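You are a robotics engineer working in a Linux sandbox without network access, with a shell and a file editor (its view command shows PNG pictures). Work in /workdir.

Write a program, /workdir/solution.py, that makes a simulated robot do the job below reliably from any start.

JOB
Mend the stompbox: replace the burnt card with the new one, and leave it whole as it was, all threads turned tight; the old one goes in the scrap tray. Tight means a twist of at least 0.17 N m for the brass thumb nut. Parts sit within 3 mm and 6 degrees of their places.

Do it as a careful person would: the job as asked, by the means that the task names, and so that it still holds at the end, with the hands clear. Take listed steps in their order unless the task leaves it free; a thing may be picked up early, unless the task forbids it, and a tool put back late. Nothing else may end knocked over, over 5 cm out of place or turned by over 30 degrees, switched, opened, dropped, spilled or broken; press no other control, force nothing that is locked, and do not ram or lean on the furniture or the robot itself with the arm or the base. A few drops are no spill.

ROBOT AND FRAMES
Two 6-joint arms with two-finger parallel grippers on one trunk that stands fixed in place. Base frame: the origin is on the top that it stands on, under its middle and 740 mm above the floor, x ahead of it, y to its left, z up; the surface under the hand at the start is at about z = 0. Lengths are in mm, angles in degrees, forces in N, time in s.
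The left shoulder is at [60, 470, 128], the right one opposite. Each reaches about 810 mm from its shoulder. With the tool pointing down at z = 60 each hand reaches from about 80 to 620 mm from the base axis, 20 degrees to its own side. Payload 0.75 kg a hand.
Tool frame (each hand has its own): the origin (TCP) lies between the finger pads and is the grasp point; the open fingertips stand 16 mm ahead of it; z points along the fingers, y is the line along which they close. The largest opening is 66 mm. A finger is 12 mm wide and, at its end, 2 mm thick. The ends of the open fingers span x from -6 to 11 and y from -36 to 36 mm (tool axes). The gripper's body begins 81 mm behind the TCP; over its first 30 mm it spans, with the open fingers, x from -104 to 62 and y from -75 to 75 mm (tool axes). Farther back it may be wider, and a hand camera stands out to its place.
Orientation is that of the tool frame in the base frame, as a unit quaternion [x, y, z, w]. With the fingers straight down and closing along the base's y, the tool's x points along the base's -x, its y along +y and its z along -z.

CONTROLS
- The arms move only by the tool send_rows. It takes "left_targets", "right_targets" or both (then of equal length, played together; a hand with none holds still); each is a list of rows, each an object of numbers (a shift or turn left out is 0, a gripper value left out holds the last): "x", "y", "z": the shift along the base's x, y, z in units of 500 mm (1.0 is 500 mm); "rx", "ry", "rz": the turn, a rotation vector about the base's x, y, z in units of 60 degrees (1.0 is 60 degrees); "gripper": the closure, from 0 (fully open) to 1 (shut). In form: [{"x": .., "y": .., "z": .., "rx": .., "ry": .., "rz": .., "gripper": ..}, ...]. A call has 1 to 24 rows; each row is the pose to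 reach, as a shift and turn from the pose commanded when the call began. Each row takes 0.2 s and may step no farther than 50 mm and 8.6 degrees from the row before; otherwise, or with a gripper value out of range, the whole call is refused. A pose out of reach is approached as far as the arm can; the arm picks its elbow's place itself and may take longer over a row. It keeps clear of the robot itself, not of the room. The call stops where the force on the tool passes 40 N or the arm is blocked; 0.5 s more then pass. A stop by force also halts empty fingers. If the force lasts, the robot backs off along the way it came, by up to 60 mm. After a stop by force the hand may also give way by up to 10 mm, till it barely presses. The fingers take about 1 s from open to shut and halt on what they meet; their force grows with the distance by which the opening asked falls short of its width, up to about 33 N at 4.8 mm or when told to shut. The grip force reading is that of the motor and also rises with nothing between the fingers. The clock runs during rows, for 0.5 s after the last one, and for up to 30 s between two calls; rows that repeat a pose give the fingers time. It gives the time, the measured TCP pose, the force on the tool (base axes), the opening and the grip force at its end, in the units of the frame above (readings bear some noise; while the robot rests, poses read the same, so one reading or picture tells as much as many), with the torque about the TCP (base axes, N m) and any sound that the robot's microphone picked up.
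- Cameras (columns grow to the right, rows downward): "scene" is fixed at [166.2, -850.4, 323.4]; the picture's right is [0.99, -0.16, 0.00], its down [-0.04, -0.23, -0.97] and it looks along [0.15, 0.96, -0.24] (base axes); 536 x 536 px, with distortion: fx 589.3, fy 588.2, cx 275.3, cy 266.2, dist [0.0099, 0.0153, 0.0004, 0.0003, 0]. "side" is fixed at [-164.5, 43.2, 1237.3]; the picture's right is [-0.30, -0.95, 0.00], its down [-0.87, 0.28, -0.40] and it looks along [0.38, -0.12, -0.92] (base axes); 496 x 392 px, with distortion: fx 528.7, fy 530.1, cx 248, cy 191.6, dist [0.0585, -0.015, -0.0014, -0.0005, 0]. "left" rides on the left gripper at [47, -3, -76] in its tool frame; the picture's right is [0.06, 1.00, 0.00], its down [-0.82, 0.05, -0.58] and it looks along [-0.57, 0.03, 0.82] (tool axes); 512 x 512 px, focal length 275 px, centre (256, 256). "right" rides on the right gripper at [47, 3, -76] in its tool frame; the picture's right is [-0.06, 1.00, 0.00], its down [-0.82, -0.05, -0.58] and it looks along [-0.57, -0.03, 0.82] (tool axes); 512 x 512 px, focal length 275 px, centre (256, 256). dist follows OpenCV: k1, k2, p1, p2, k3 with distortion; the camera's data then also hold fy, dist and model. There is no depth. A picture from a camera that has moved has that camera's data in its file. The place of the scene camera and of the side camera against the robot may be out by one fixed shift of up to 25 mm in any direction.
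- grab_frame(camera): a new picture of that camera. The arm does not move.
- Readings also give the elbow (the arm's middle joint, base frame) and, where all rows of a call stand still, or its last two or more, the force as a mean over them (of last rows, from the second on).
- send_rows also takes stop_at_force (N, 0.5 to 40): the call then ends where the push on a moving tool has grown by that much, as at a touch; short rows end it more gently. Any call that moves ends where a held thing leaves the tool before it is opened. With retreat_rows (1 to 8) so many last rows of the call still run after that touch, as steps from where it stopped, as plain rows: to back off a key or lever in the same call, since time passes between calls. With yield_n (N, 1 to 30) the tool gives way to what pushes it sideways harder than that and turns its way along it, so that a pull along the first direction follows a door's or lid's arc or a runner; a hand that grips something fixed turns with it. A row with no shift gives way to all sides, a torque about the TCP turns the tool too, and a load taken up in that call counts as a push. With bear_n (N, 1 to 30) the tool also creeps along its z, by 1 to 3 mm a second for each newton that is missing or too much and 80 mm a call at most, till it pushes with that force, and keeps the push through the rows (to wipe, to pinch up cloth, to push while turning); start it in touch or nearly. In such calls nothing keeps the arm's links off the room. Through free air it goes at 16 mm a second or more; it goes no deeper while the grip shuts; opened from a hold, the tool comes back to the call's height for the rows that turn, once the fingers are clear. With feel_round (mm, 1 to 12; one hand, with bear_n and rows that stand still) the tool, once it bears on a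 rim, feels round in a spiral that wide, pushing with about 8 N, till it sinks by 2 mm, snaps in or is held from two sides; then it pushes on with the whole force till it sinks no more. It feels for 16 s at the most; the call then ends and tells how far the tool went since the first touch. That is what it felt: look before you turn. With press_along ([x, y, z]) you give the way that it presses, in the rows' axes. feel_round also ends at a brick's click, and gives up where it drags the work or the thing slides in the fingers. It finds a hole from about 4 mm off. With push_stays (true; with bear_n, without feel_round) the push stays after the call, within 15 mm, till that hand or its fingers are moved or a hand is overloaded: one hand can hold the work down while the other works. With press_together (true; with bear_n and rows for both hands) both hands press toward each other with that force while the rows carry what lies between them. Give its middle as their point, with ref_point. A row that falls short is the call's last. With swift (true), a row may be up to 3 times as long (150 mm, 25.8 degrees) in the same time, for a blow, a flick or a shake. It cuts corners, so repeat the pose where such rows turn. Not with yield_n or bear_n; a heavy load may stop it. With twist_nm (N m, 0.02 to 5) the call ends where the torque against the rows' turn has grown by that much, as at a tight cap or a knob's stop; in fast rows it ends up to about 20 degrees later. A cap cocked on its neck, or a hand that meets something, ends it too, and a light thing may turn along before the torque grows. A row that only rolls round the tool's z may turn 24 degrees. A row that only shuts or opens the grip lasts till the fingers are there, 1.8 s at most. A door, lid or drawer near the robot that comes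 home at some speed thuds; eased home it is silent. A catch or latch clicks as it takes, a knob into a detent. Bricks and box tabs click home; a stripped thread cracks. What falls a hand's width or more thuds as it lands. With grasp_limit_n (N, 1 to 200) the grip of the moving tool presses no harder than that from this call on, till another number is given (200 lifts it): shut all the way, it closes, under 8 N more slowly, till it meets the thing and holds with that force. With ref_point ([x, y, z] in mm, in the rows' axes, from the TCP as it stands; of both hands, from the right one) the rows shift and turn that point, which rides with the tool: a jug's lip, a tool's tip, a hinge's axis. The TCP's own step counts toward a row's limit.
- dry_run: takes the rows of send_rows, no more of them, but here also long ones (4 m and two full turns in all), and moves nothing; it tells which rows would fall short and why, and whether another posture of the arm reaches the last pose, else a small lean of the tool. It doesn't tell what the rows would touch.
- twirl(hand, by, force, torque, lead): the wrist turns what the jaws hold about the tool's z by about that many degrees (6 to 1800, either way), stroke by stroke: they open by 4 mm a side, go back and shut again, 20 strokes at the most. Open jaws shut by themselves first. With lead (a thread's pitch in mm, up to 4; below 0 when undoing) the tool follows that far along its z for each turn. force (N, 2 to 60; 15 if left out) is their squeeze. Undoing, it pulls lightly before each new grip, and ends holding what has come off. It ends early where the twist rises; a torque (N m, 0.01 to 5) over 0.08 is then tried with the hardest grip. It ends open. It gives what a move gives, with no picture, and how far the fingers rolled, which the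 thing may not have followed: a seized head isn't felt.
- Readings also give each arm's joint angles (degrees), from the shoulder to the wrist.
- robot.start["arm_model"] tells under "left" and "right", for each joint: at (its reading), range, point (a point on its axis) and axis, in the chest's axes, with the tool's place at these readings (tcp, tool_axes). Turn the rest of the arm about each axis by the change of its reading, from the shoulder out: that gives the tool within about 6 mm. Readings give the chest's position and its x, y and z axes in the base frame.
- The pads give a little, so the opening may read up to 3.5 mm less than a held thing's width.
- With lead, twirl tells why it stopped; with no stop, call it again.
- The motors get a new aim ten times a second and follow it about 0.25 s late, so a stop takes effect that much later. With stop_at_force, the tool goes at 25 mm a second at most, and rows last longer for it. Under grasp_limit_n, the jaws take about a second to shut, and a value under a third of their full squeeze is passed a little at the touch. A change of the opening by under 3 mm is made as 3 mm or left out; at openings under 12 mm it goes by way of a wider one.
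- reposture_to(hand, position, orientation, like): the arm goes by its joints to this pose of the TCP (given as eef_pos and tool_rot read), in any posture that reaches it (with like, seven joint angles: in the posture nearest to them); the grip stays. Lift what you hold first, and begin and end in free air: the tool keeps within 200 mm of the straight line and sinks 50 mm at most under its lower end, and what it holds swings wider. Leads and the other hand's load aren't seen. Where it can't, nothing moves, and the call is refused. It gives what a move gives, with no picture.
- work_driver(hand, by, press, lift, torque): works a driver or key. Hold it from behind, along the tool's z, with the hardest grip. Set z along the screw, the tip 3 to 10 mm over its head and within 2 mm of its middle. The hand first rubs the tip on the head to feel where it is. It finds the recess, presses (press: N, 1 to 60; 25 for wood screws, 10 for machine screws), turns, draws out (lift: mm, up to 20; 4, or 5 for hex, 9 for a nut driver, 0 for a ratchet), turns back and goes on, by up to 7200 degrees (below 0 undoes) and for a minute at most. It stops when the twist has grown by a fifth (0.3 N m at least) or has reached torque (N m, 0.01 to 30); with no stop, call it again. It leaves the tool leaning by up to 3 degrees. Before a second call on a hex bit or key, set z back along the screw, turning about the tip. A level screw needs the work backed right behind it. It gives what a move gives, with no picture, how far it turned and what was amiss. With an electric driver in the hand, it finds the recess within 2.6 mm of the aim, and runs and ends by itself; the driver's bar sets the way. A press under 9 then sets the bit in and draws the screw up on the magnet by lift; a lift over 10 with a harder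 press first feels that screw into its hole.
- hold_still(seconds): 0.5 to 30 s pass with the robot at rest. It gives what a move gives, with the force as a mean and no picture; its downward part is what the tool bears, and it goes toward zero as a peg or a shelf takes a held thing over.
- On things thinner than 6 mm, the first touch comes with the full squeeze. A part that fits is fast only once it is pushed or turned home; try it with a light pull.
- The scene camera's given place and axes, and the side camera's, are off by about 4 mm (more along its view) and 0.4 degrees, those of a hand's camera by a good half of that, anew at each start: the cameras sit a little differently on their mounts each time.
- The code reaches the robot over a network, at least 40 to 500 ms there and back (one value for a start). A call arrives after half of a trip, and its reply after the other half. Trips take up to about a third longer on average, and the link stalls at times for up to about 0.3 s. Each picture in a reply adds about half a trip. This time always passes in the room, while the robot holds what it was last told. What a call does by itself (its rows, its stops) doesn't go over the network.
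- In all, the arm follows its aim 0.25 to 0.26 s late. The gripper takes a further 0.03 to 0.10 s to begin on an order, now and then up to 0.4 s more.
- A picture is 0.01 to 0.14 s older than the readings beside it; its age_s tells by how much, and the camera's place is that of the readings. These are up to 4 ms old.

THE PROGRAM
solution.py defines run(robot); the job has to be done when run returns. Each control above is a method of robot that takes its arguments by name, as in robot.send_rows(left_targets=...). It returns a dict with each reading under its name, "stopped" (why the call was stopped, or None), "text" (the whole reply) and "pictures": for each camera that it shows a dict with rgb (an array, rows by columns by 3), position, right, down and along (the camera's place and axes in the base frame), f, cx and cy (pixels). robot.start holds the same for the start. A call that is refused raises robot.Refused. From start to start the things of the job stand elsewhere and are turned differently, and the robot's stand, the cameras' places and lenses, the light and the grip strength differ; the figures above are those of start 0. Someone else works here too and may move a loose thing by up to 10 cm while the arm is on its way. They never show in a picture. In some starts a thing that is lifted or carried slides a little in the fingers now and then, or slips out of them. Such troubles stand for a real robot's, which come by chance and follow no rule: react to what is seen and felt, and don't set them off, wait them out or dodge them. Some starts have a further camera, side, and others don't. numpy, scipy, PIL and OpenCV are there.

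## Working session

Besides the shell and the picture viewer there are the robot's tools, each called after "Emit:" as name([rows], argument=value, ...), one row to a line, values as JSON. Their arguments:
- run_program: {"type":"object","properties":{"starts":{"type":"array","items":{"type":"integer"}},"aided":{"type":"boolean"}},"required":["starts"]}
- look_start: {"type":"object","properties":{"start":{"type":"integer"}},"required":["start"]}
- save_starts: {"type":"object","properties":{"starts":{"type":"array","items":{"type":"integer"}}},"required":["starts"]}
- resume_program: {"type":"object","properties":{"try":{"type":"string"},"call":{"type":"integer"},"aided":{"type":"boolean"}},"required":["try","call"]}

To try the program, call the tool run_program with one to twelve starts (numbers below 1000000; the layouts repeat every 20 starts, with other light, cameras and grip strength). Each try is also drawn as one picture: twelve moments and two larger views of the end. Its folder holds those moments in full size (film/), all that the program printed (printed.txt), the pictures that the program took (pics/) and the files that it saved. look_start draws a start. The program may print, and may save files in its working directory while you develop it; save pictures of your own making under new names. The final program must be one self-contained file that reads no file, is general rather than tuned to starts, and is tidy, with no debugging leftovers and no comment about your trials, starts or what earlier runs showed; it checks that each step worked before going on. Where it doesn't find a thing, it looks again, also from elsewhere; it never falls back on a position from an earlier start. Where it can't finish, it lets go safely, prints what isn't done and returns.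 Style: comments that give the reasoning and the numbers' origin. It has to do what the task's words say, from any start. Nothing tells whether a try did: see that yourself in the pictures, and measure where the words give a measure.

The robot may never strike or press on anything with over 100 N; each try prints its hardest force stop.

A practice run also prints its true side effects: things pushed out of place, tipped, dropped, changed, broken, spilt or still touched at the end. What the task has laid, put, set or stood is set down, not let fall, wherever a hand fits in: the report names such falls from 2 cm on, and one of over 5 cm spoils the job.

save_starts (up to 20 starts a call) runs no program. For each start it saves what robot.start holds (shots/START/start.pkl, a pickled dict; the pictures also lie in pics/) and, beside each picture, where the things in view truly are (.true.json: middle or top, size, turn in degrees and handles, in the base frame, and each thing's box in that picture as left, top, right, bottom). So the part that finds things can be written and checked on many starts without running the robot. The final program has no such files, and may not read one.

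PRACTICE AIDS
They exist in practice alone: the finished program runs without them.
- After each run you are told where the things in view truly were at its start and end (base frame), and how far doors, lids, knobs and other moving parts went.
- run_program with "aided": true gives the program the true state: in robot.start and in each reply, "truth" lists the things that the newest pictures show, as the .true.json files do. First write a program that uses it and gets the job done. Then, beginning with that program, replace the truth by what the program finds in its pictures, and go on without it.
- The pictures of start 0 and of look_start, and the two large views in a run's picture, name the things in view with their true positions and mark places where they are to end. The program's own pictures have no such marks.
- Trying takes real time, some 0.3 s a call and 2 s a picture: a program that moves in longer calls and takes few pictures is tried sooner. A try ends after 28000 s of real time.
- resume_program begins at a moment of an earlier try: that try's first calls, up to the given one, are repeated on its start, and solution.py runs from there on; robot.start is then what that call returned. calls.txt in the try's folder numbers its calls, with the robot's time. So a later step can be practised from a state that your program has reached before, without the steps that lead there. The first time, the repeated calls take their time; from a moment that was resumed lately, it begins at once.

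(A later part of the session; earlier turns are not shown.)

```bash
cd /workdir && cat src/e_mend.py
```

```text
# ---------------------------------------------------------------- the job

class Job(Bench):
    def take_from_box(self, hand, part):
        part.pose = self.box.pose @ self.seats[part]
        hand.hold(part, part.grips[0][2])
        self.fitted.remove(part)
        self.rebuild()

    def leave_on_box(self, hand, opening):
        self.fitted.append(hand.part)
        self.rebuild()
        hand.relax()
        hand.release(opening)

    def pinch(self, hand, nut):
        """Shut the fingers on a nut that ought to be on its stud."""
        hand.set_opening(0)
        if not hand.spans(25):
            self.fitted.remove(nut)
            self.rebuild()
            nut.pose, nut.astray = self.box.pose @ self.seats[nut], True
            raise Setback("the thumb nut isn't on its stud")

    def strokes(self, hand, angle, heights):
        """Count the strokes on a nut, one for each height, and wind the open hand back to this angle before each.

        A hand that is off the nut's axis drags the box round, and more so with each stroke. The tool is then
        pulled aside by more than the 3 mm that friction explains, and has to be lined up again.
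        """
        centred, start = inv(self.box.pose) @ hand.tool(), hand.read
        for stroke, height in enumerate(heights):
            if norm(between(start, hand.read)[:2]) > 3.5:
                say('RECENTRE', between(start, hand.read)[:2])  #D
                hand.set_opening(36)
                hand.align(self.box, centred, 1.1)
            hand.wind(angle, 36, height)
            start = hand.read
            yield stroke

    # ------------------------------------------------------------ taking apart

    def take_off_nut(self, nut):
        if nut not in self.fitted:
            return
        seat = self.seats[nut]
        hand, tool = self.plan_grip(self.on_nut(24.5), [self.box.pose @ seat])
        self.reach_for(hand, self.box, seat @ tool, 36)
        hand.align(self.box, seat @ tool, 1.1)
        # The thread is 6 turns long, and a stroke makes 300 of the wrist's 350 degrees.
        for _ in self.strokes(hand, 150, hand.read[2, 3] + 0.4 * np.arange(8)):
            self.pinch(hand, nut)
            hand.roll(-300)
            rep(hand, '   stroke')  #D
        nut.reshape(NUT_TOP)
        self.take_from_box(hand, nut)
        hand.grip = inv(hand.tool()) @ raised(nut.pose, 6)
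        start = hand.tool()
        hand.go(raised(start, 12), step=4)
        if hand.tool()[2, 3] < start[2, 3] + 4:
            self.leave_on_box(hand, 36)
            raise Setback('the thumb nut is still on its thread')
        self.park(hand)

    def take_off_cover(self):
        if self.cover not in self.fitted:
            return
        seat = self.box.pose @ SEAT
        place = self.free_place(self.nearest(seat), self.cover, seat)
        hand, tool = self.plan_grip(self.across(self.cover), [seat, place])
        self.reach_for(hand, self.box, SEAT @ tool, 66)
        self.take_from_box(hand, self.cover)
        # The holes leave the studs after 12 mm; the walls then pass the card with 5 mm to spare.
        hand.go(raised(hand.tool(), 15), step=5)
        hand.go(self.box.pose @ raised(SEAT, 60) @ inv(hand.grip), step=10)
        self.set_down(hand, place)

    def pull_card(self, hand):
        """A straight pull would lift the box; rocking the card about its connector frees it at about 20 degrees."""
        start, hinge, hand.heard = hand.tool(), self.box.pose @ pose((0, 33, 12)), ''
        for angle in (*range(4, 33, 4), 20, 8):
            hand.bear([hand.reading(hinge @ pose(turn=(-angle, 0, 0)) @ inv(hinge) @ start)], -5)
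            rep(hand, '   pry %d' % angle)  #D
            if 'pop' in hand.heard:
                hand.go(raised(start, 15), step=5)
                return
            if not hand.spans(17.7):
                break
        self.leave_on_box(hand, 34)
        hand.go(raised(start, 15), step=5)
        raise Setback("the burnt card didn't come out of its socket")

    def is_scrapped(self, hand):
        """Measure the tray, and tell whether the burnt card is in it."""
        hand.travel(pose((*self.tray.pose[:2, 3], 170)) @ DOWN, 66)
        if not (hand.sight(self.tray, 45) or self.look_round(hand, self.tray)):
            raise Setback('the scrap tray is nowhere in sight')
        if self.burnt in self.fitted:
            return False
        hand.sight(self.burnt, 45, hand.view)
        return self.in_tray(self.burnt)

    def scrap_card(self):
        card = self.burnt
        source = self.box.pose @ SEAT if card in self.fitted else card.pose
        hand, tool = self.plan_grip(self.across(card), [source, pose(self.tray.pose[:3, 3], yaw_of(source))])
        # The held card would hide the tray, so that is measured first.
        if self.is_scrapped(hand):
            return
        if card in self.fitted:
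            self.reach_for(hand, self.box, SEAT @ tool, 34)
            self.take_from_box(hand, card)
            self.pull_card(hand)
        else:
            self.pick(hand, card, tool)
        places = [self.tray.pose @ pose((0, 0, 4), yaw) for yaw in (0, 180)]
        place = min(places, key=lambda T: abs(wrap(yaw_of(T) - yaw_of(source))) + abs(hand.roll_at(T @ tool)))
        self.set_down(hand, place)
        if not self.is_scrapped(hand):
            raise Setback("the burnt card isn't inside the tray")

    # ------------------------------------------------------------ putting together

    def insert(self, part, tools, hover, rim, play):
        """Fetch the part and start it in its seat. Gives the hand, and how far the part has sunk past the rim.

        A held part hides most of the box, so the empty hand measures the box first, from the very same pose.
        """
        seat = self.seats[part]
        hand, tool = self.plan_grip(tools, [self.box.pose @ seat] + [part.pose] * bool(part.period))
        self.approach(hand, self.box, seat @ tool, 66)
        hand.align(self.box, raised(seat @ tool, hover), 3.0)
        if part in self.nuts:
            # The cover has play on the studs, so the stud itself is measured too.
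            box, sideways = hand.in_view(self.box), (1, 1, 0.01, 0.01, 0.01, 0.01)
            stud = hand.view.fit(STUD, box @ seat, sideways, (4, 3, 2), (0, 0, 0), [(COVER, box @ SEAT)])
            say('   stud', stud.share, stud.count, (inv(box @ seat) @ stud.T)[:2, 3])  #D
            seat = inv(box) @ stud.T if stud.share > 0.6 else seat
            turns = [pose(part.pose[:3, 3], yaw_of(self.box.pose) + yaw) for yaw in (0, 60, -60)]
            part.pose = min(turns, key=lambda T: max(abs(hand.roll_at(T @ tool)), 150))
        self.pick(hand, part, tool)
        hand.look()
        self.carry(hand, self.box.pose @ raised(seat, hover))
        try:
            hand.align(self.box, raised(seat, hover), 2.0)
        except Setback:
            if hand.part:
                self.look_round(hand, self.box)
            raise
        hand.heard = ''
        return hand, hand.seek(self.box, seat, rim, play)

    def fit_card(self):
        hand, _ = self.insert(self.card, self.across(self.card), hover=50, rim=7, play=0.6)
        say('sunk %.1f' % _)  #D
        # A plug goes home under 6 to 30 N; the push grows only until it is heard to.
        for force in range(8, 33, 4):
            if 'snap' not in hand.heard:
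                hand.check_grip()
                hand.bear([hand.read], force)
                rep(hand, '   bear %d' % force); say('   offset', hand.offset(self.box, SEAT))  #D
        if 'snap' not in hand.heard:
            raise Setback("the new card didn't snap into its socket")
        self.leave_on_box(hand, 34)

    def fit_cover(self):
        self.take_off_cover()
        hand, sunk = self.insert(self.cover, self.across(self.cover), hover=58, rim=12, play=1.0)
        say('sunk %.1f' % sunk)  #D
        if sunk < 9.5:
            raise Setback("the cover didn't go all the way down")
        self.leave_on_box(hand, 66)

    def fit_nut(self, nut):
        self.take_off_nut(nut)
        hand, _ = self.insert(nut, self.on_nut(20), hover=30, rim=10, play=0.6)
        # The nut may have slid in the fingers, but the strokes have to turn about its axis.
        on_axis = hand.grip @ pose((0, 0, 20), yaw_of(inv(hand.grip) @ DOWN)) @ DOWN
        say('sunk %.1f' % _, 'off axis', between(np.eye(4), on_axis))  #D
        # The nut has 6 mm to go down. At this height the fingertips stay 7 mm over the cover.
        height = (hand.tool() @ on_axis)[2, 3] - 2.5
        self.leave_on_box(hand, 36)
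        if norm(between(np.eye(4), on_axis)[[0, 1, 3, 4]]) > 2:
            hand.go(hand.tool() @ on_axis, within=1.0)
        # Seven quick strokes stop 60 degrees short of the thread's end, as a stop at speed would come 20 degrees late.
        for stroke in self.strokes(hand, -150, [height] * 11):
            if stroke < 7:
                self.spin_on(hand, nut, stroke)
            elif self.tighten(hand, nut):
                hand.set_opening(36)
                return
        raise Setback("the thumb nut doesn't come tight")

    def spin_on(self, hand, nut, stroke):
        """A quick stroke. The first two press a little, so that the thread takes."""
        self.pinch(hand, nut)
        if stroke < 2:
            hand.lean_on(3)
        free = hand.roll(300, twist_nm=0.15)
        rep(hand, '   stroke', ('brass thumb nut', 'stompbox'))  #D
        if stroke < 2 and free:
            hand.lean_on(-3)
        if not free and stroke < 5:
            raise Setback('the thumb nut binds before it is down')

    def tighten(self, hand, nut):
        """A slow stroke, in steps of 3 degrees; each adds 0.04 N m once the nut is down. Tells whether it is tight.

        Stopping when three readings average 0.27 N m over the wrist's friction leaves about 0.31: well over the 0.17
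        asked, even without the thread's drag of 0.06. Eight that average 0.2 will do if the pads or the box slip first.
        """
        friction, twists = [], []
        for _ in range(9):
            hand.roll(3)
            friction.append(hand.twist())
        self.pinch(hand, nut)
        while hand.sense * hand.joints[5] < 155 and hand.spans(25):
            hand.roll(3)
            twists.append(hand.twist() - np.mean(friction[1:]))
            if sum(twists[-3:]) > 3 * 0.27 or sum(twists[-8:]) > 8 * 0.2:
                say('tight', np.array(friction), len(twists), np.array(twists[-10:])); rep(hand, 'tight', ('brass thumb nut', 'stompbox'))  #D
                return True
        return False

    # ------------------------------------------------------------ the whole

    def free(self, hand):
        if hand.part is not None:
            hand.go(raised(hand.tool(), 15), step=5)
            self.park(hand)
        elif hand.tool()[2, 3] < 100:
            hand.set_opening(min(hand.width + 14, 66))

    def attempt(self, step):
        """After a setback, free the hands, stand any stray part on the bench, and begin the step again.

        Eight rounds leave room for a part that lies upside down, which takes three to right.
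        """
        for setbacks in range(8):
            try:
                if setbacks:
                    for hand in self.hands:
                        self.free(hand)
                    for part in self.seats:
                        if part.astray:
                            self.rescue(part)
                step()
                return True
            except (Setback, self.robot.Refused) as why:
                print(f'Setback: {why}.')
                say('SETBACK', why)  #D
        return False

    def withdraw(self):
        """Leave the hands empty and clear. A part that finds no free place is lowered on to whatever is under it."""
        for hand in self.hands:
            with suppress(Setback, self.robot.Refused):
                self.free(hand)
            with suppress(Setback, self.robot.Refused):
                if hand.part is not None:
                    hand.lower(hand.tool()[2, 3])
                    hand.relax()
                    hand.release(min(hand.width + 16, 66))
            with suppress(Setback, self.robot.Refused):
                self.rest(hand)

    def run(self):
        first, second = self.nuts
        steps = [('find the box, the new card and the tray', self.find_things),
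                 ('take off the first nut', lambda: self.take_off_nut(first)),
                 ('take off the second nut', lambda: self.take_off_nut(second)),
                 ('take off the cover', self.take_off_cover),
                 ('put the burnt card in the tray', self.scrap_card),
                 ('plug in the new card', self.fit_card),
                 ('put the cover back', self.fit_cover),
                 ('tighten the first nut', lambda: self.fit_nut(first)),
                 ('tighten the second nut', lambda: self.fit_nut(second)),
                 ('see that the burnt card is still in the tray', self.scrap_card)]
        try:
            while steps and self.attempt(steps[0][1]):
                mark(steps[0][0])  #D
                steps.pop(0)
        finally:
            self.withdraw()
            print('Not done: ' + '; '.join(name for name, _ in steps) + '.' if steps else 'The stompbox is mended.')
        experiment(self)  #D


def run(robot):
    Job(robot).run()
```

```bash
cd /workdir && cat src/b_parts.py; cat build.sh; cat tmp/sum.sh
```

```text
# ---------------------------------------------------------------- the parts (mm, measured in close pictures)

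def fingers(opening):
    """The two fingertips in the tool's frame, and a rough bound on the rest of the fingers."""
    rings = np.array([[[-48, 9, -70], [34, 9, -70], [34, 66, -70], [-48, 66, -70]],
                      [[-15.7, 4.2, -24], [15.8, 4.2, -24], [15.8, 24.1, -24], [-15.7, 24.1, -24]],
                      [[-0.7, 0, 16], [9.1, 0, 16], [9.1, 2.2, 16], [-0.7, 2.2, 16]]]) + [0, opening / 2, 0]
    shape = []
    for side in (-1, 1):
        root, middle, tip = (rings * [1, side, 1])[:, ::side]
        shape += [Solid(root, middle, 'unknown'), Solid(middle, tip, 'black')]
    return shape


# The box's frame lies on the table under its middle, with x along it and y from the footswitch to the cover.
BODY = [block(0, -30.07, 149.8, 65.6, 12, 24.4, 'orange'), block(0, -30.07, 149.8, 65.6, 24.4, 27.4, 'orange', bevel=3),
        block(0, 0, 150, 126, 5, 9, 'plate', 0), block(0, 2.8, 150, 0.4, 9, 20, 'unknown'),
        drum(0, -39, 8, 5, 27, 42, 'unknown')]
SOCKET = []
for sign in (-1, 1):
    BODY += [drum(47.05 * sign, -30.05, 9, 8.4, 27.4, 40, 'black'), drum(56 * sign, 33, 3.3, 3.3, 9, 57, 'unknown'),
             block(47.05 * sign, -26.05, 1.5, 7.3, 40, 40.05, 'white', 2)]
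    SOCKET += [block(0, 33 + 7.1 * sign, 57, 2.7, 14.8, 16, 'cream', 2),
               block(27.1 * sign, 33, 2.7, 11.5, 14.8, 16, 'cream', 2)]
# The gap between body and cover is too dark to show an edge.
GAP = [block(0, 5, 150, 8, 9, 11.5, 'unknown')]

# Each loose part's frame lies under its middle, with the axes that it has on the box.
COVER = [block(0, 0, 150, 51.8, 1, 37.8, 'orange')] + [drum(x, 0, 4.2, 4.2, 37.8, 38, 'unknown') for x in (-56, 56)]
COVER += [block(x, 0, 2.4, 33.8, 37.8, 38, 'black', 2) for x in range(-24, 25, 8)]
# The nut's knurled side mirrors what it stands on, so it shows against the bench but not against the cover.
NUT = [drum(0, 0, 12.5, 12.5, 4.2, 14.2, 'tarnish', 3), drum(0, 0, 12.5, 12.1, 14.2, 16.5, 'brass')]
NUT_TOP = [drum(0, 0, 12.1, 12.1, 16.4, 16.5, 'brass'), drum(0, 0, 12.5, 12.5, 4.2, 15, 'unknown')]
NUT_FACE = NUT_TOP + [drum(0, 0, 3, 3, 16.5, 16.6, 'bore')]
NUT_WHOLE = [drum(0, 0, 8.4, 8.4, 0, 5, 'brass'), drum(0, 0, 12.4, 12.4, 5, 16.5, 'brass'),
             drum(0, 0, 3, 3, -0.1, 16.6, 'bore')]
STUD = [drum(0, 0, 3, 3, 0, 9.2, 'plate'), drum(0, 0, 3, 2.2, 9.2, 10, 'plate'), drum(0, 0, 5, 5, 0, 0.2, 'unknown')]
BOTH_CARDS = [block(0, 2.1, 21.7, 17.7, 9.7, 25.2, 'unknown'), block(0, 0, 50.3, 10.3, 0, 8.1, 'black', 2)]
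BOTH_CARDS += [drum(-28.1, y, 3.4, 3.4, 9.7, 16.5, 'blue', 3) for y in (-1.9, 10.2)]
NEW_CARD = BOTH_CARDS + [block(0, 0, 70, 36, 8.1, 9.7, 'green'), block(0, -15.7, 66.4, 3.5, 9.7, 9.75, 'white', 3),
                         block(0, 2.1, 21.7, 17.7, 25.2, 25.3, 'pale', 2),
                         block(0, 2.1, 9.1, 17.9, 25.3, 25.5, 'yellow', 3),
                         drum(28.1, 9.2, 3.5, 3.5, 9.7, 16.1, 'orange', 3)]
BURNT_CARD = BOTH_CARDS + [block(0, 0, 70, 36, 8.1, 9.7, 'burnt'), block(0, -15.7, 66.4, 3.5, 9.7, 9.75, 'singed', 2)]
BOARD = [block(0, -12, 129.8, 119.8, -9.7, -0.7, 'wood')]
TRAY = [block(0, y, 140, 6, 0, 25, 'unknown') for y in (-52, 52)] + [block(0, 0, 140, 110, 0, 4, 'table')]
TRAY += [block(x, 0, 6, 110, 0, 25, 'unknown') for x in (-67, 67)]

# A card is taken by its transformer, or by its connector if it lies upside down. The first grip is the usual one.
CARD_GRIPS = [((0, 2.1, 20), (0, 1, 0), 17.7), ((0, 2.1, 20), (1, 0, 0), 21.7), ((0, 0, -2.5), (1, 0, 0), 50.3)]
COVER_GRIPS = [((x, 0, 29), (0, 1, 0), 52) for x in (0, -25, 25, -55, 55)]
COVER_GRIPS += [((0, y, 19.4), (0, 0, 1), 37) for y in (-18, 18)]
NUT_GRIPS = [((0, 0, z), (np.cos(a), np.sin(a), 0), 25) for z in (11.5, 7.5) for a in np.radians(range(0, 180, 10))]

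SEAT = pose((0, 33, 9))
NUT_SEATS = [pose((x, 33, 47)) for x in (-56, 56)]


class Thing:
    """A part, and its pose as a hand last saw it.

    period is the turn after which it looks the same (0 if round), least the share of its outline that has to be found.
    A loose part also has its whole shape, and its grips: each a point, the axis to close along, and the width.
    """

    def __init__(self, name, shape, colours, period=360, least=0.62, whole=None, grips=()):
        self.name, self.colours, self.period, self.least = name, colours, period, least
        self.whole, self.grips = whole or shape, grips
        self.pose, self.sighting, self.astray = None, None, False
        self.reshape(shape)

    def reshape(self, shape):
        self.shape = shape
        self.spots = {name: spots for name, spots in swatches(shape, self.colours).items() if len(spots)}
        corners = np.vstack([solid.starts for solid in shape])
        self.low, self.high = corners.min(axis=0), corners.max(axis=0)
        self.middle = (self.low + self.high) / 2
        self.pivot = np.r_[self.middle[:2], 0.3 * self.low[2] + 0.7 * self.high[2]]
        self.size = norm((self.high - self.low)[:2]) / 2
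        self.bounds = self.low + np.mgrid[0:1:7j, 0:1:3j, 0:2].reshape(3, -1).T * (self.high - self.low)

    def gaps(self, points):
        """How far these points lie outside the part's footprint."""
        local = apply(inv(self.pose), points)[..., :2]
        beyond = np.maximum(self.low[:2] - local, local - self.high[:2])
        return np.where(beyond.max(axis=-1) > 0, norm(np.maximum(beyond, 0), axis=-1), beyond.max(axis=-1))

    def fit(self, view, T, reaches, slack=(8, 8, 8, 4, 4, 6), others=()):
        # A round top says little about its tilt and nothing about its turn.
        slack = slack if self.period else (*slack[:3], 0.7, 0.7, 0.01)
        return view.fit(self.shape, T, slack, reaches, self.pivot, others)

    def believes(self, fit):
        return fit.share >= self.least and fit.count >= 35 and fit.spread[:2].max() < 1.5

    def find(self, view, T, radius):
        """The fit of the part within radius of T, or None. The nearest and cheapest guesses come first."""
        step = max(1.5, self.size / 30)

        def refined(T):
            return [self.fit(view, near, (12, 8, 5, 3, 2))
                    for _, near in view.search(self.spots, T, 8 * step, 12 * bool(self.period), step)[:1]]

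        fits = [self.fit(view, T, (6, 4, 2))]
        if fits[0].share < 0.85 or not self.believes(fits[0]):
            fits += refined(T)
        if not any(map(self.believes, fits)):
            wide = self.period / 2 if radius > 50 else 15 * bool(self.period)
            for _, place in view.search(self.spots, T, radius, wide, max(4.0, 3 * step)):
                fits += [fit for yaw in range(0, self.period or 1, 90) for fit in refined(place @ pose(yaw=yaw))]
        return max(filter(self.believes, fits), key=lambda fit: fit.share * fit.count, default=None)

    def sharpen(self, views, starts, others):
        """The pose whose edges fit best in any of the pictures, from any of these starts, or None if none fits."""
        most, T = 0, None
        for view, start in product(views, starts):
            fit = self.fit(view, inv(view.pose) @ start, (10, 7, 5, 3, 2), (6, 6, 6, 12, 12, 8), view.scene(others))
            # The cover has the same outline either way up, so upright counts for a little more.
            worth = fit.share ** 2 * fit.count * (1 + 0.1 * (view.pose @ fit.T)[2, 2])
            if fit.share > 0.7 and fit.count > 60 and worth > most:
                most, T = worth, view.pose @ fit.T
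                self.dbg = fit.share, fit.count  #D
        return T

    def resolve(self, views, T, others):
        """Make a pose exact that was found by colours alone; these often mistake one face for another.

        A straight fall and other upright poses are tried as well. A card leans by up to 32 degrees on its connector.
        """
        def rolled(T, rolls):
            return [T @ pose(self.middle, turn=(roll, 0, 0)) @ pose(-self.middle) for roll in rolls]

        starts, level = rolled(T, (0, -12, 12, 90, 180, 270)), pose(apply(T, self.middle) - self.middle)
        starts += [raised(levelled(self.pose), -fall) for fall in (10, 25, 40, 55)]
        for view in views:
            for _, near in view.search(self.spots, inv(view.pose) @ level, 40, 90, 3)[:1]:
                for yaw in range(0, self.period, 180):
                    starts += rolled(view.pose @ near @ pose(yaw=yaw), (0, -25, 25))
        return self.sharpen(views, starts, others)


class Nut(Thing):
    def overturned(self, view, T):
        """Upside down, a nut has the same outline, but its hub carries the dark hole 4.2 mm higher."""
        hole = np.mgrid[-2:2.1:0.5, -2:2.1:0.5, 0:1].reshape(3, -1).T
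        low, high = (view.sample(view.pixels(apply(T, hole + (0, 0, z)))[None]).mean() for z in (15, 20.5))
        return high < low

    def find(self, view, T, radius):
        fit = super().find(view, T, radius)
        return None if fit is None or self.overturned(view, fit.T) else fit

    def resolve(self, views, T, others):
        """If its top and its hole fit as level circles, the nut stands one way up or the other; else None."""
        rim, below, shares, overturned = pose(apply(T, (0, 0, 10.3))), pose((0, 0, -10.3)), [], []
        for view in views:
            level = inv(view.pose) @ rim @ below
            fits = [view.fit(NUT_FACE, start, (8, 8, 8, 0.7, 0.7, 0.01), (8, 5, 3, 2), self.pivot, view.scene(others))
                    for _, start in [(0, level), *view.search(self.spots, level, 12, 0, 1.5)[:1]]]
            fit = max(fits, key=lambda fit: fit.share * fit.count)
            shares.append(fit.share)
            overturned.append(self.overturned(view, fit.T))
        self.dbg = shares, overturned  #D
        # A level nut gets 0.6 to 1, a leaning one up to 0.45.
        return rim @ pose(turn=(180 * (np.mean(overturned) > 0.5), 0, 0)) @ below if np.median(shares) > 0.55 else None


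class Cover(Thing):
    def fit(self, view, T, reaches, slack=(8, 8, 8, 4, 4, 6), others=()):
        """The vents are 8 mm apart, and a fit can lock on to them one out."""
        fit = super().fit(view, T, reaches, slack, others)
        if 0.4 < fit.share < 0.9:
            shifted = [view.fit(self.shape, fit.T @ pose((x, 0, 0)), slack, (5, 3, 2), self.pivot, others)
                       for x in (-8, 8)]
            fit = max([fit, *shifted], key=lambda other: other.share)
        return fit


class Tray(Thing):
    """Its shiny walls have no steady colour, so it is known by four straight, sharp edges.

    A wide search also asks for a plain grey floor between them.
    """

    def find(self, view, T, radius):
        reach = 2 * (radius // 2) + 90
        y, x = np.mgrid[-reach:reach + 1:2, -reach:reach + 1:2]
        at = view.pixels(apply(T, np.dstack([x, y, np.full_like(x, 25)]))).astype(np.float32)
        # A plan of the rim's plane, at 2 mm a pixel.
        logs, free = (cv2.remap(np.float32(image), at, None, cv2.INTER_LINEAR) for image in (view.logs, view.clear()))
        free = cv2.erode(np.float32(free > 0.9), np.ones((7, 7)))
        vivid = cv2.dilate(np.float32(norm((logs - PALETTE[0])[..., :2], axis=2) > 0.25), np.ones((3, 3)))
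        slope = np.dstack([cv2.Sobel(logs[..., 2], -1, *order) for order in ((1, 0), (0, 1))]) / 0.15
        busy = np.maximum(vivid, np.clip(norm(slope, axis=2) - 0.5, 0, 1))

        def mean(image, turn, xs, ys, least):
            kernel = np.zeros((91, 91), np.float32)
            kernel[tuple(np.rint(45 + np.array(list(product(xs, ys))) @ turn.T / 2).astype(int).T[::-1])] = 1
            total, seen = (cv2.filter2D(np.float32(part), -1, kernel / kernel.sum()) for part in (image * free, free))
            return total / np.maximum(seen, least)

        scores, yaws = [], range(-88, 92, 4) if radius > 50 else range(-16, 17, 4)
        for yaw in yaws:
            turn = pose(yaw=yaw)[:2, :2]
            steep = np.abs(slope @ turn)
            square = np.clip(steep - 2 * steep[..., ::-1] - 0.5, 0, 1)
            edges = cv2.dilate(square, np.ones((3, 3))) * (1 - vivid[..., None])
            scores.append((mean(edges[..., 0], turn, (-69, 69), range(-45, 46), 0.7)
                           + mean(edges[..., 1], turn, range(-60, 61), (-54, 54), 0.7)) / 2
                          - mean(busy, turn, range(-44, 45, 2), range(-30, 31, 2), 0.3) * (radius > 50))
        scores = np.array(scores) * (np.hypot(x, y) <= radius)
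        k, row, column = np.unravel_index(scores.argmax(), scores.shape)
        say('tray score %.2f' % scores.max())  #D
        # The tray scores 0.7 to 1, the leaflet's panels and the box's plate up to 0.5.
        return Fit(T @ pose((x[row, column], y[row, column], 0), yaws[k])) if scores.max() > 0.6 else None
#!/bin/bash
# build.sh final | build.sh dev [RUN CALL]
cd /workdir
if [ "$1" = final ]; then cat src/[a-e]_*.py | grep -v '#D$' > solution.py
else cat src/[a-e]_*.py src/x_exp.py src/z_dev.py > solution.py
  if [ -n "$2" ]; then echo "REPLAY=('$2',$3)" >> solution.py; else echo "REPLAY=()" >> solution.py; fi
fi
python -m py_compile solution.py && wc -l solution.py
#!/bin/bash
# one line per run, and the setbacks
for d in /workdir/runs/$1*; do
  echo "== $(basename $d) $(tail -1 $d/log.txt | cut -c1-60) pecks $(grep -c peck $d/log.txt) | $(grep 'rim felt' $d/log.txt | awk '{printf "%s/%s ",$5,$7}')| sunk $(grep ' sunk' $d/log.txt | awk '{printf "%s ",$3}')| $(tail -1 $d/printed.txt | cut -c1-70)"
  grep "SETBACK\|SHORT\|LOST\|Error\|RECENTRE" $d/log.txt | cut -c1-170 | head -${2:-6}
done
```

```bash
cd /workdir && grep -n "peck\|rim felt\|SETBACK\|sunk\|stud \|MARK\|===" runs/043_start80/log.txt | cut -c1-170 | head -90
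```

```text
12:9 ===== find the box, the new card and the tray t=17
59:83 ===== take off the first nut t=149
96:150 ===== take off the second nut t=277
116:191 ===== take off the cover t=338
156:244 ===== put the burnt card in the tray t=415
181:282    rim felt at 0.5 of 7 [ 0.02 -1.03  0.5  -0.38 -0.23 -0.01]
182:282 sunk 6.5
183:284 ===== plug in the new card t=475
211:329    rim felt at 13.6 of 12 [-1.44  1.25 13.6   0.37  0.37  0.23]
212:332    peck [0. 0.] [-1.    1.9  13.71  0.55  0.2  -0.03]
213:336    peck [0. 0.] [-0.52  0.81 13.51  0.34  0.12 -0.02]
214:340    peck [ 0.2 -0.4] [ 0.18  0.18 13.31  0.45  0.16 -0.13]
215:343    peck [ 0.  -0.8] [ 0.46 -0.32 13.71  0.34  0.12 -0.02]
216:349    peck [-0.8 -0.8] [ 0.35 -0.47 13.51  0.44  0.15 -0.28]
217:355    peck [-1.  -0.6] [-0.55 -1.1  13.61  0.44  0.15 -0.02]
218:359    peck [1.2 0.8] [-0.13 -0.06 13.71  0.45  0.16  0.23]
219:362    peck [1.2 0.8] [ 0.72  1.81 13.62  0.49  0.05 -0.13]
220:365    peck [1.8 0. ] [ 1.47 -1.03 13.51  0.34  0.12  0.08]
221:370    peck [-1.8 -0.2] [-1.37 -0.54 11.81  0.23  0.07  0.09]
222:376    peck [1.6 0.6] [ 0.94  0.99 13.61  0.45  0.16 -0.03]
223:382    peck [-2.   0.4] [-1.24 -0.7  12.32  0.23  0.07 -0.02]
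224:385    peck [3.  0.4] [ 2.13  0.8  13.32  0.5   0.06  0.08]
225:391    peck [ 0. -3.] [ 1.13 -1.95 13.51  0.55  0.2  -0.28]
226:396    peck [-2.2  0.6] [-1.77 -0.16 13.12  0.01 -0.01 -0.02]
227:400    peck [-0.6 -3. ] [-1.27 -3.13 10.91  0.4   0.26  0.23]
235:407 sunk 13.0
236:409 ===== put the cover back t=656
241:414    stud 1.0 20 [-0.4  -0.94]
258:441    rim felt at 10.5 of 10 [-4.61 -0.05 10.45  0.44  0.29 -0.21]
259:447    peck [0. 0.] [-1.85  0.65  5.7   0.19  0.29  0.05]
263:450 sunk 4.3 off axis [-0.19 -0.23  0.57 -0.03  0.22 -0.  ]
288:541 ===== tighten the first nut t=870
293:546    stud 1.0 20 [-0.01 -0.95]
310:576    rim felt at 11.1 of 10 [-4.8   0.1  11.13  0.66  0.14 -0.11]
311:582    peck [0. 0.] [-1.69  1.06  9.6   0.37  0.04  0.26]
312:588    peck [0. 0.] [-0.07  0.61  9.99  0.22 -0.01  0.16]
313:591    peck [ 0.  -0.4] [-0.01  0.09 10.1   0.37  0.04 -0.1 ]
314:595    peck [ 0.2 -0.6] [-0.04  0.25 10.1   0.43  0.15  0.15]
315:598    peck [ 0.4 -0.6] [ 0.28 -1.08 10.    0.38  0.05  0.16]
316:601    peck [0.8 0. ] [ 1.03 -0.1  10.1   0.38  0.05  0.  ]
317:605    peck [-0.8 -0.4] [-0.01 -0.25 10.    0.42  0.15 -0.1 ]
318:608    peck [-1.  -0.2] [-0.26  0.06 10.4   0.42  0.15 -0.1 ]
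319:611    peck [-1.  -0.4] [-0.85 -0.56  9.9   0.47 -0.01  0.  ]
320:614    peck [0.8 0.8] [-0.36  1.33 10.    0.58  0.2  -0.  ]
321:619    peck [0.8 0.8] [0.23 0.71 9.8  0.43 0.15 0.15]
322:624    peck [-1.2  0.2] [-0.83  0.66  9.9   0.53  0.1   0.26]
323:629    peck [1.2 0.6] [ 1.16  0.08 10.    0.54  0.1   0.26]
324:633    peck [-0.6 -1.2] [-0.27 -0.48  9.8   0.47 -0.01 -0.1 ]
325:638    peck [-0.6 -1.4] [-0.45 -1.49 10.2   0.42  0.15  0.15]
326:642    peck [1.  1.2] [ 1.15  1.08 10.2   0.53  0.1  -0.1 ]
327:642 SETBACK the thumb nut won't go into its place
343:669    stud 1.0 20 [-0.18 -0.98]
347:673 SETBACK the thumb nut was lost from sight
360:689    stud 1.0 20 [-0.35 -0.74]
384:739    rim felt at 10.6 of 10 [-4.31 -0.1  10.62  0.25  0.02 -0.13]
385:744    peck [0. 0.] [-1.78  0.55  5.7   0.06  0.12  0.13]
389:747 sunk 4.3 off axis [-0.08  0.03  0.28 -0.11  0.09 -0.  ]
407:825 ===== tighten the second nut t=1297
412:828 ===== see that the burnt card is still in the tray t=1302
413:829 ===== end cpu 32 t=1305
```

```bash
cd /workdir && cat src/c_arm.py; cat src/z_dev.py; cat src/x_exp.py
```

```text
# ---------------------------------------------------------------- moving an arm

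# How stiff each joint is (N m/rad), from how far it gives under a known push.
STIFFNESS = np.array([43, 265, 227, 10, 117, 10])
# The mm and degrees that a row counts in.
UNITS = dict(x=500, y=500, z=500, rx=60, ry=60, rz=60)


class Arm:
    """One arm, in the poses that its motors read.

    Each joint rests anywhere within a dead band round its command. A move therefore leads each joint by half
    its band and ends with the command in the band's middle, where the joint stops creeping. The middle is
    learnt from where the joints come to rest.
    """

    def __init__(self, robot, side):
        self.robot, self.side = robot, side
        model = robot.start['arm_model'][side]
        self.used = [j for j in range(7) if norm(model['axis'][j]) > 0.5]
        self.axes = np.array([np.array(model['axis'][j]) / norm(model['axis'][j]) for j in self.used])
        self.points = np.array(model['point'])[self.used] + robot.start['chest position']
        self.zero, self.range = np.array(model['at'])[self.used], np.array(model['range'])[self.used]
        self.home, self.heard = self.pose_in(robot.start), ''
        self.note(robot.start)
        self.sense = np.sign(self.axes[5] @ self.home[:3, 2])
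        self.shoulder, self.wrist = self.points[1], apply(inv(self.home), self.points[4])
        self.span = norm(self.points[2] - self.points[1]) + norm(self.points[4] - self.points[2])
        self.learnt, self.doubt = np.zeros(6), np.full(6, 0.15 ** 2)
        self.settle()

    def settle(self):
        """Rows count from the last command, which neither the start nor a stop tells. Set it to stay in place."""
        self.aim = self.forward(self.joints + self.band(self.joints)[0])[0]
        with suppress(self.robot.Refused):
            self.note(self.robot.reposture_to(
                hand=self.side, position=self.aim[:3, 3].tolist(), like=self.reply[self.side + '_joint angles'],
                orientation=Rotation.from_matrix(self.aim[:3, :3]).as_quat().tolist()))
            rep(self, 'settled')  #D

    def pose_in(self, reply):
        turn = Rotation.from_quat(reply[self.side + '_tool_rot']).as_rotvec(degrees=True)
        return pose(reply[self.side + '_eef_pos'], turn=turn)

    def note(self, reply):
        self.reply, self.read, self.width = reply, self.pose_in(reply), reply[self.side + '_grip_width']
        self.joints = self.solve(self.read, np.array(reply[self.side + '_joint angles'])[self.used])
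        self.heard += str(reply.get('heard', ''))

    def forward(self, joints):
        """The tool's pose at these joint angles, and its change for a degree of each joint."""
        T, axes, points = np.eye(4), [], []
        turns = Rotation.from_rotvec(self.axes * (joints - self.zero)[:, None], degrees=True).as_matrix()
        for axis, point, turn in zip(self.axes, self.points, turns):
            axes.append(T[:3, :3] @ axis)
            points.append(apply(T, point))
            link = np.eye(4)
            link[:3, :3], link[:3, 3] = turn, point - turn @ point
            T = T @ link
        T = T @ self.home
        return T, np.c_[np.radians(np.cross(axes, T[:3, 3] - points)), axes].T

    def solve(self, T, joints):
        joints = joints.copy()
        for _ in range(40):
            now, J = self.forward(joints)
            step = np.linalg.solve(J.T @ J + 1e-3 * np.eye(6), J.T @ between(now, T))
            joints += step / max(1, np.abs(step).max() / 15)
            if np.abs(step).max() < 0.003:
                break
        return joints

    def spare(self, T):
        """How much farther the arm could stretch its wrist at this pose."""
        return self.span - norm(apply(T, self.wrist) - self.shoulder)

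    def can(self, T):
        """Whether the arm gets to this pose with room at its stops, and without straightening its wrist."""
        if self.spare(T) < 8:
            return False
        path, (low, high) = self.path(T, 40)[1:], self.range.T
        return path[:, 4].min() > 30 and np.all((low + 5 < path) & (path < high - 5))

    def roll_at(self, T):
        """About where the last joint stands at this pose, with the tool pointing down."""
        def against_arm(T):
            out = T[:2, 3] - self.shoulder[:2]
            return np.degrees(np.arctan2(out[1], out[0]) - np.arctan2(T[1, 1], T[0, 1]))
        return wrap(self.zero[5] + self.sense * (against_arm(T) - against_arm(self.home)))

    def band(self, joints):
        """Middle and half width of each joint's dead band; the shoulder's grow with the lever of the arm's weight."""
        lever = abs(np.degrees(self.forward(joints)[1][2, 1]))
        return (self.learnt + [0, -0.0028 * (lever - 50), -0.5, 0, 0, 0],
                np.array([0.17, 0.0016 * lever, 0.42, 0.13, 0.15, 0.22]))

    def give(self, joints, force):
        """How far each joint gives under an upward force on the tool."""
        return np.degrees(np.degrees(self.forward(joints)[1][2]) / 1000 * force / STIFFNESS)

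    def bend(self, force):
        """How far the tool gives under an upward force: 0.5 mm a newton with the arm bent, 1.7 stretched."""
        return (self.forward(self.joints)[1] @ self.give(self.joints, force))[2]

    def send(self, aims, grips=(), **options):
        """Play these commanded poses, one a row, with openings by row number. Tells whether all of them ran."""
        for first in range(0, len(aims), 24):
            rows = [{axis: float(change / unit) for (axis, unit), change in zip(UNITS.items(), between(self.aim, T))}
                    for T in aims[first:first + 24]]
            for k, opening in dict(grips).items():
                if first <= k < first + 24:
                    rows[k - first]['gripper'] = float(np.clip(1 - opening / 66.0, 0, 1))
            reply = self.robot.send_rows(**{self.side + '_targets': rows}, **options)
            self.note(reply)
            self.aim = aims[first:first + 24][-1]
            if reply['stopped'] or any('out of reach' in key for key in reply):
                say('SHORT', reply['stopped'], {k: v for k, v in reply.items() if 'reach' in k})  #D
                self.settle()
                return False
        return True

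    def spaced(self, aims):
        """These poses, with more between wherever a row would pass the 50 mm or 8.6 degrees allowed."""
        out = [self.aim]
        for T in aims:
            last, change = out[-1], between(out[-1], T)
            count = int(max(norm(change[:3]) / 48, norm(change[3:]) / 8)) + 1
            out += [moved_by(last, change * k / count) for k in range(1, count + 1)]
        return out[1:]

    def path(self, goal, step):
        """Joint angles from here straight to the goal, step mm apart at most; the wrist rolls as its stops allow."""
        start, end = self.joints, self.solve(goal, self.joints)
        roll = np.r_[np.zeros(5), wrap(end[5]) - start[5]]
        change = between(self.read, self.forward(np.r_[end[:5], start[5]])[0])
        count = int(np.ceil(max(norm(change[:3]) / step, (norm(change[3:]) + abs(roll[5])) / 7.0, 1)))
        path = [start]
        for k in range(1, count + 1):
            unrolled = self.solve(moved_by(self.read, change * k / count), np.r_[path[-1][:5], start[5]])
            path.append(unrolled + roll * k / count)

    def move(self, goal, step=30.0, opening=None, learn=True):
        path = self.path(goal, step)
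        lead, aims = np.zeros(6), []
        for before, joints in zip(path, path[1:]):
            middle, half = self.band(joints)
            lead = np.clip(lead + (joints - before) / 0.12, -1, 1)
            aims.append(self.forward(joints + middle + lead * half)[0])
        aims += [aims[-1]] * 2 + [self.forward(joints + middle)[0]]
        done = self.send(self.spaced(aims), {} if opening is None else {0: opening})
        JL.append((ROBOT[0].k - 1, self.side, path[0], joints, self.joints, lead, self.learnt.copy(), half, between(goal, self.read), learn))  #D
        self.doubt += 0.02 ** 2 + (0.002 * norm(joints - path[0])) ** 2
        if done and learn:
            gain = (np.abs(lead) == 1) * self.doubt / (self.doubt + 0.2 ** 2)
            self.learnt += gain * np.clip(joints - self.joints, -0.5, 0.5)
            self.doubt *= 1 - gain
        return done

    def bear(self, goals, force):
        """Go through these poses with the joints wound up for a downward push of so many newtons.

        Just aiming lower would also push sideways, as the joints differ in stiffness.
        """
        aims, joints = [], self.joints
        for goal in goals:
            joints = self.solve(goal, joints)
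            aims.append(self.forward(joints + self.band(joints)[0] - self.give(joints, force))[0])
        change = between(self.aim, aims[0])
        return self.send(self.spaced([moved_by(self.aim, change * k / 3) for k in (1, 2)] + aims + aims[-1:]))

    def set_opening(self, opening):
        self.send([self.aim], {0: opening})

    def roll(self, by, opening=None, **options):
        """Turn about the tool's own axis, 22 degrees a row, after setting the opening."""
        count = int(np.ceil(abs(by) / 22)) or 1
        aims = [self.aim @ pose(yaw=by * k / count) for k in (*range(count + 1), count)]
        return self.send(aims, {} if opening is None else {0: opening}, **options)

    def wind(self, to, opening, height):
        """Open the fingers and roll the last joint to this angle, keeping the tool at that height.

        Rolling shakes the other joints loose, and a stretched arm then sinks by up to 6 mm.
        """
        self.roll(to - self.sense * self.joints[5], opening)
        say('   wind', '%.1f' % (self.read[2, 3] - height))  #D
        if abs(height - self.read[2, 3]) > 1.5:
            self.send([raised(self.aim, 0.8 * np.clip(height - self.read[2, 3], -2, 8))] * 2)

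    def lean_on(self, force):
        """Wind the joints up for so many newtons more of downward push."""
        self.send([self.forward(self.solve(self.aim, self.joints) - self.give(self.joints, force))[0]] * 2)

    def twist(self):
        """The torque with which the wrist turns clockwise, its own friction included."""
        return -np.dot(self.reply[self.side + '_torque'], self.read[:3, 2])


import pickle, os, time, traceback
np.set_printoptions(suppress=True,linewidth=220,precision=2)
LOG=[]; JL=[]; OUT=open('log.txt','w'); ROBOT=[None]
def say(*a): print(ROBOT[0].k-1,*a,file=OUT,flush=True)
def mark(t): say('=====',t,'t=%.0f'%ROBOT[0].t())
def keep(hand,picture):
    LOG.append(dict(tag='%d'%(ROBOT[0].k-1),hand=hand.side,pic=picture,w=hand.width,mount=hand.mount,tool=hand.tool(),fits=[],truth=ROBOT[0].calls[ROBOT[0].k-1][2].get('truth')))
def drawn(thing,fit,prior,frame,hand=None):
    LOG[-1]['fits'].append((thing.name,fit.T,fit.share,getattr(fit,'dbg',None),prior))
    if hand is None: say('  #%d held'%(len(LOG)-1),thing.name,'%.2f'%fit.share,fit.count,'moved',between(frame@prior,frame@fit.T),'at',(frame@fit.T)[:3,3],'sd',fit.spread)
    else:
        W=hand.tool()@hand.mount@fit.T; d=between(np.eye(4),inv(prior)@fit.T)
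        say('  #%d %s saw'%(len(LOG)-1,hand.side[0]),thing.name,'%.2f'%fit.share,fit.count,'at',W[:3,3],'%.1f'%yaw_of(W),'moved',d[[0,1,2,5]],'lean',hand.lean[:2],'spare %.0f'%hand.spare(hand.read))
def rep(H,tag,names=()):
    r=H.reply; s=H.side
    say(tag,r['stopped'] or '',H.read[:3,3],'f',r[s+'_ft_force'],'tq %.2f'%(np.array(r[s+'_torque'])@H.read[:3,2]),'w',H.width,r[s+'_finger_force'],'q6 %.1f'%H.joints[5],'lag %.2f'%(H.solve(H.aim,H.joints)-H.joints)[5],{k:v for k,v in r.items() if not k.startswith(('left_','right_','chest','left joints','right joints','stops so')) and k not in('t','text','stopped','truth','pictures')} or '',' '.join('%s %d,%d,%d/%d/%d'%(t['name'][:9],*t['centre'],t['yaw'],t['tilt']) for t in r.get('truth',[]) if t['name'] in names and 'centre' in t))
class Rec:
    def __init__(self,robot,replay=None,upto=0):
        self.robot=robot; self.Refused=robot.Refused
        self.calls=[('start',{},robot.start)]
        if replay: self.calls=pickle.load(open('/workdir/runs/%s/calls.pkl'%replay,'rb'))[:upto+1]
        self.start=self.calls[0][2]; self.k=1
    def t(self): return max(c[2].get('t',0) for c in self.calls[:self.k])
    def __getattr__(self,name):
        def call(**kw):
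            if self.k<len(self.calls):
                n,a,r=self.calls[self.k]; self.k+=1
                assert n==name,(self.k-1,n,name)
                return r
            r=getattr(self.robot,name)(**kw)
            self.calls.append((name,kw,r)); self.k+=1
            if 'heard' in r: say('HEARD',r['heard'])
            return r
        return call
_run=run
def run(robot):
    ROBOT[0]=Rec(robot,*REPLAY); t0=time.process_time()
    try: _run(ROBOT[0])
    except Exception: say(traceback.format_exc()); print(traceback.format_exc()[-600:])
    finally:
        mark('end cpu %.0f'%(time.process_time()-t0))
        pickle.dump(JL,open('jl.pkl','wb')); pickle.dump(LOG,open('log.pkl','wb')); pickle.dump(ROBOT[0].calls,open('calls.pkl','wb'))

# artificial drops: DROP(part, nth hold) -> bool
STATE=dict(n=0,t=None,rng=None,done=0)
_hold,_send=Hand.hold,Arm.send
def hold(self,part,width):
    _hold(self,part,width); STATE['n']+=1
    if STATE['rng'] is None: STATE['rng']=np.random.default_rng(int(abs(ROBOT[0].start['left_eef_pos'][0]*977+ROBOT[0].start['pictures']['left']['rgb'].mean()*1000))+SEED)
    STATE['t']=DROP(part,STATE); STATE['z']=self.read[2,3]; STATE['t0']=None
def send(self,aims,grips=(),**o):
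    if STATE['t'] is not None and getattr(self,'part',None) is not None and not grips:
        if STATE['t0'] is None and aims[-1][2,3]>self.aim[2,3]+10: STATE['t0']=ROBOT[0].t()
        if STATE['t0'] is not None and self.read[2,3]>STATE['z']-100:
            k=max(3,int((STATE['t0']+STATE['t']-ROBOT[0].t()-0.3)/0.2))
            if k<len(aims)+2:
                k=min(k,len(aims)-1); STATE['t']=None; STATE['done']+=1
                _send(self,aims[:k+2],{k:min(self.width+10,66)}); say('DROPPED',self.part.name,'from',(self.tool()@self.grip)[:3,3])
                _send(self,[self.aim],{0:0}); self.settle(); return False
    return _send(self,aims,grips,**o)
Hand.hold,Arm.send=hold,send
def strayed(part,view,T): LOG[-1].setdefault('stray',[]).append((part.name,inv(view.pose)@T))

def experiment(job): pass
SEED=0
def DROP(part,S): return None
```

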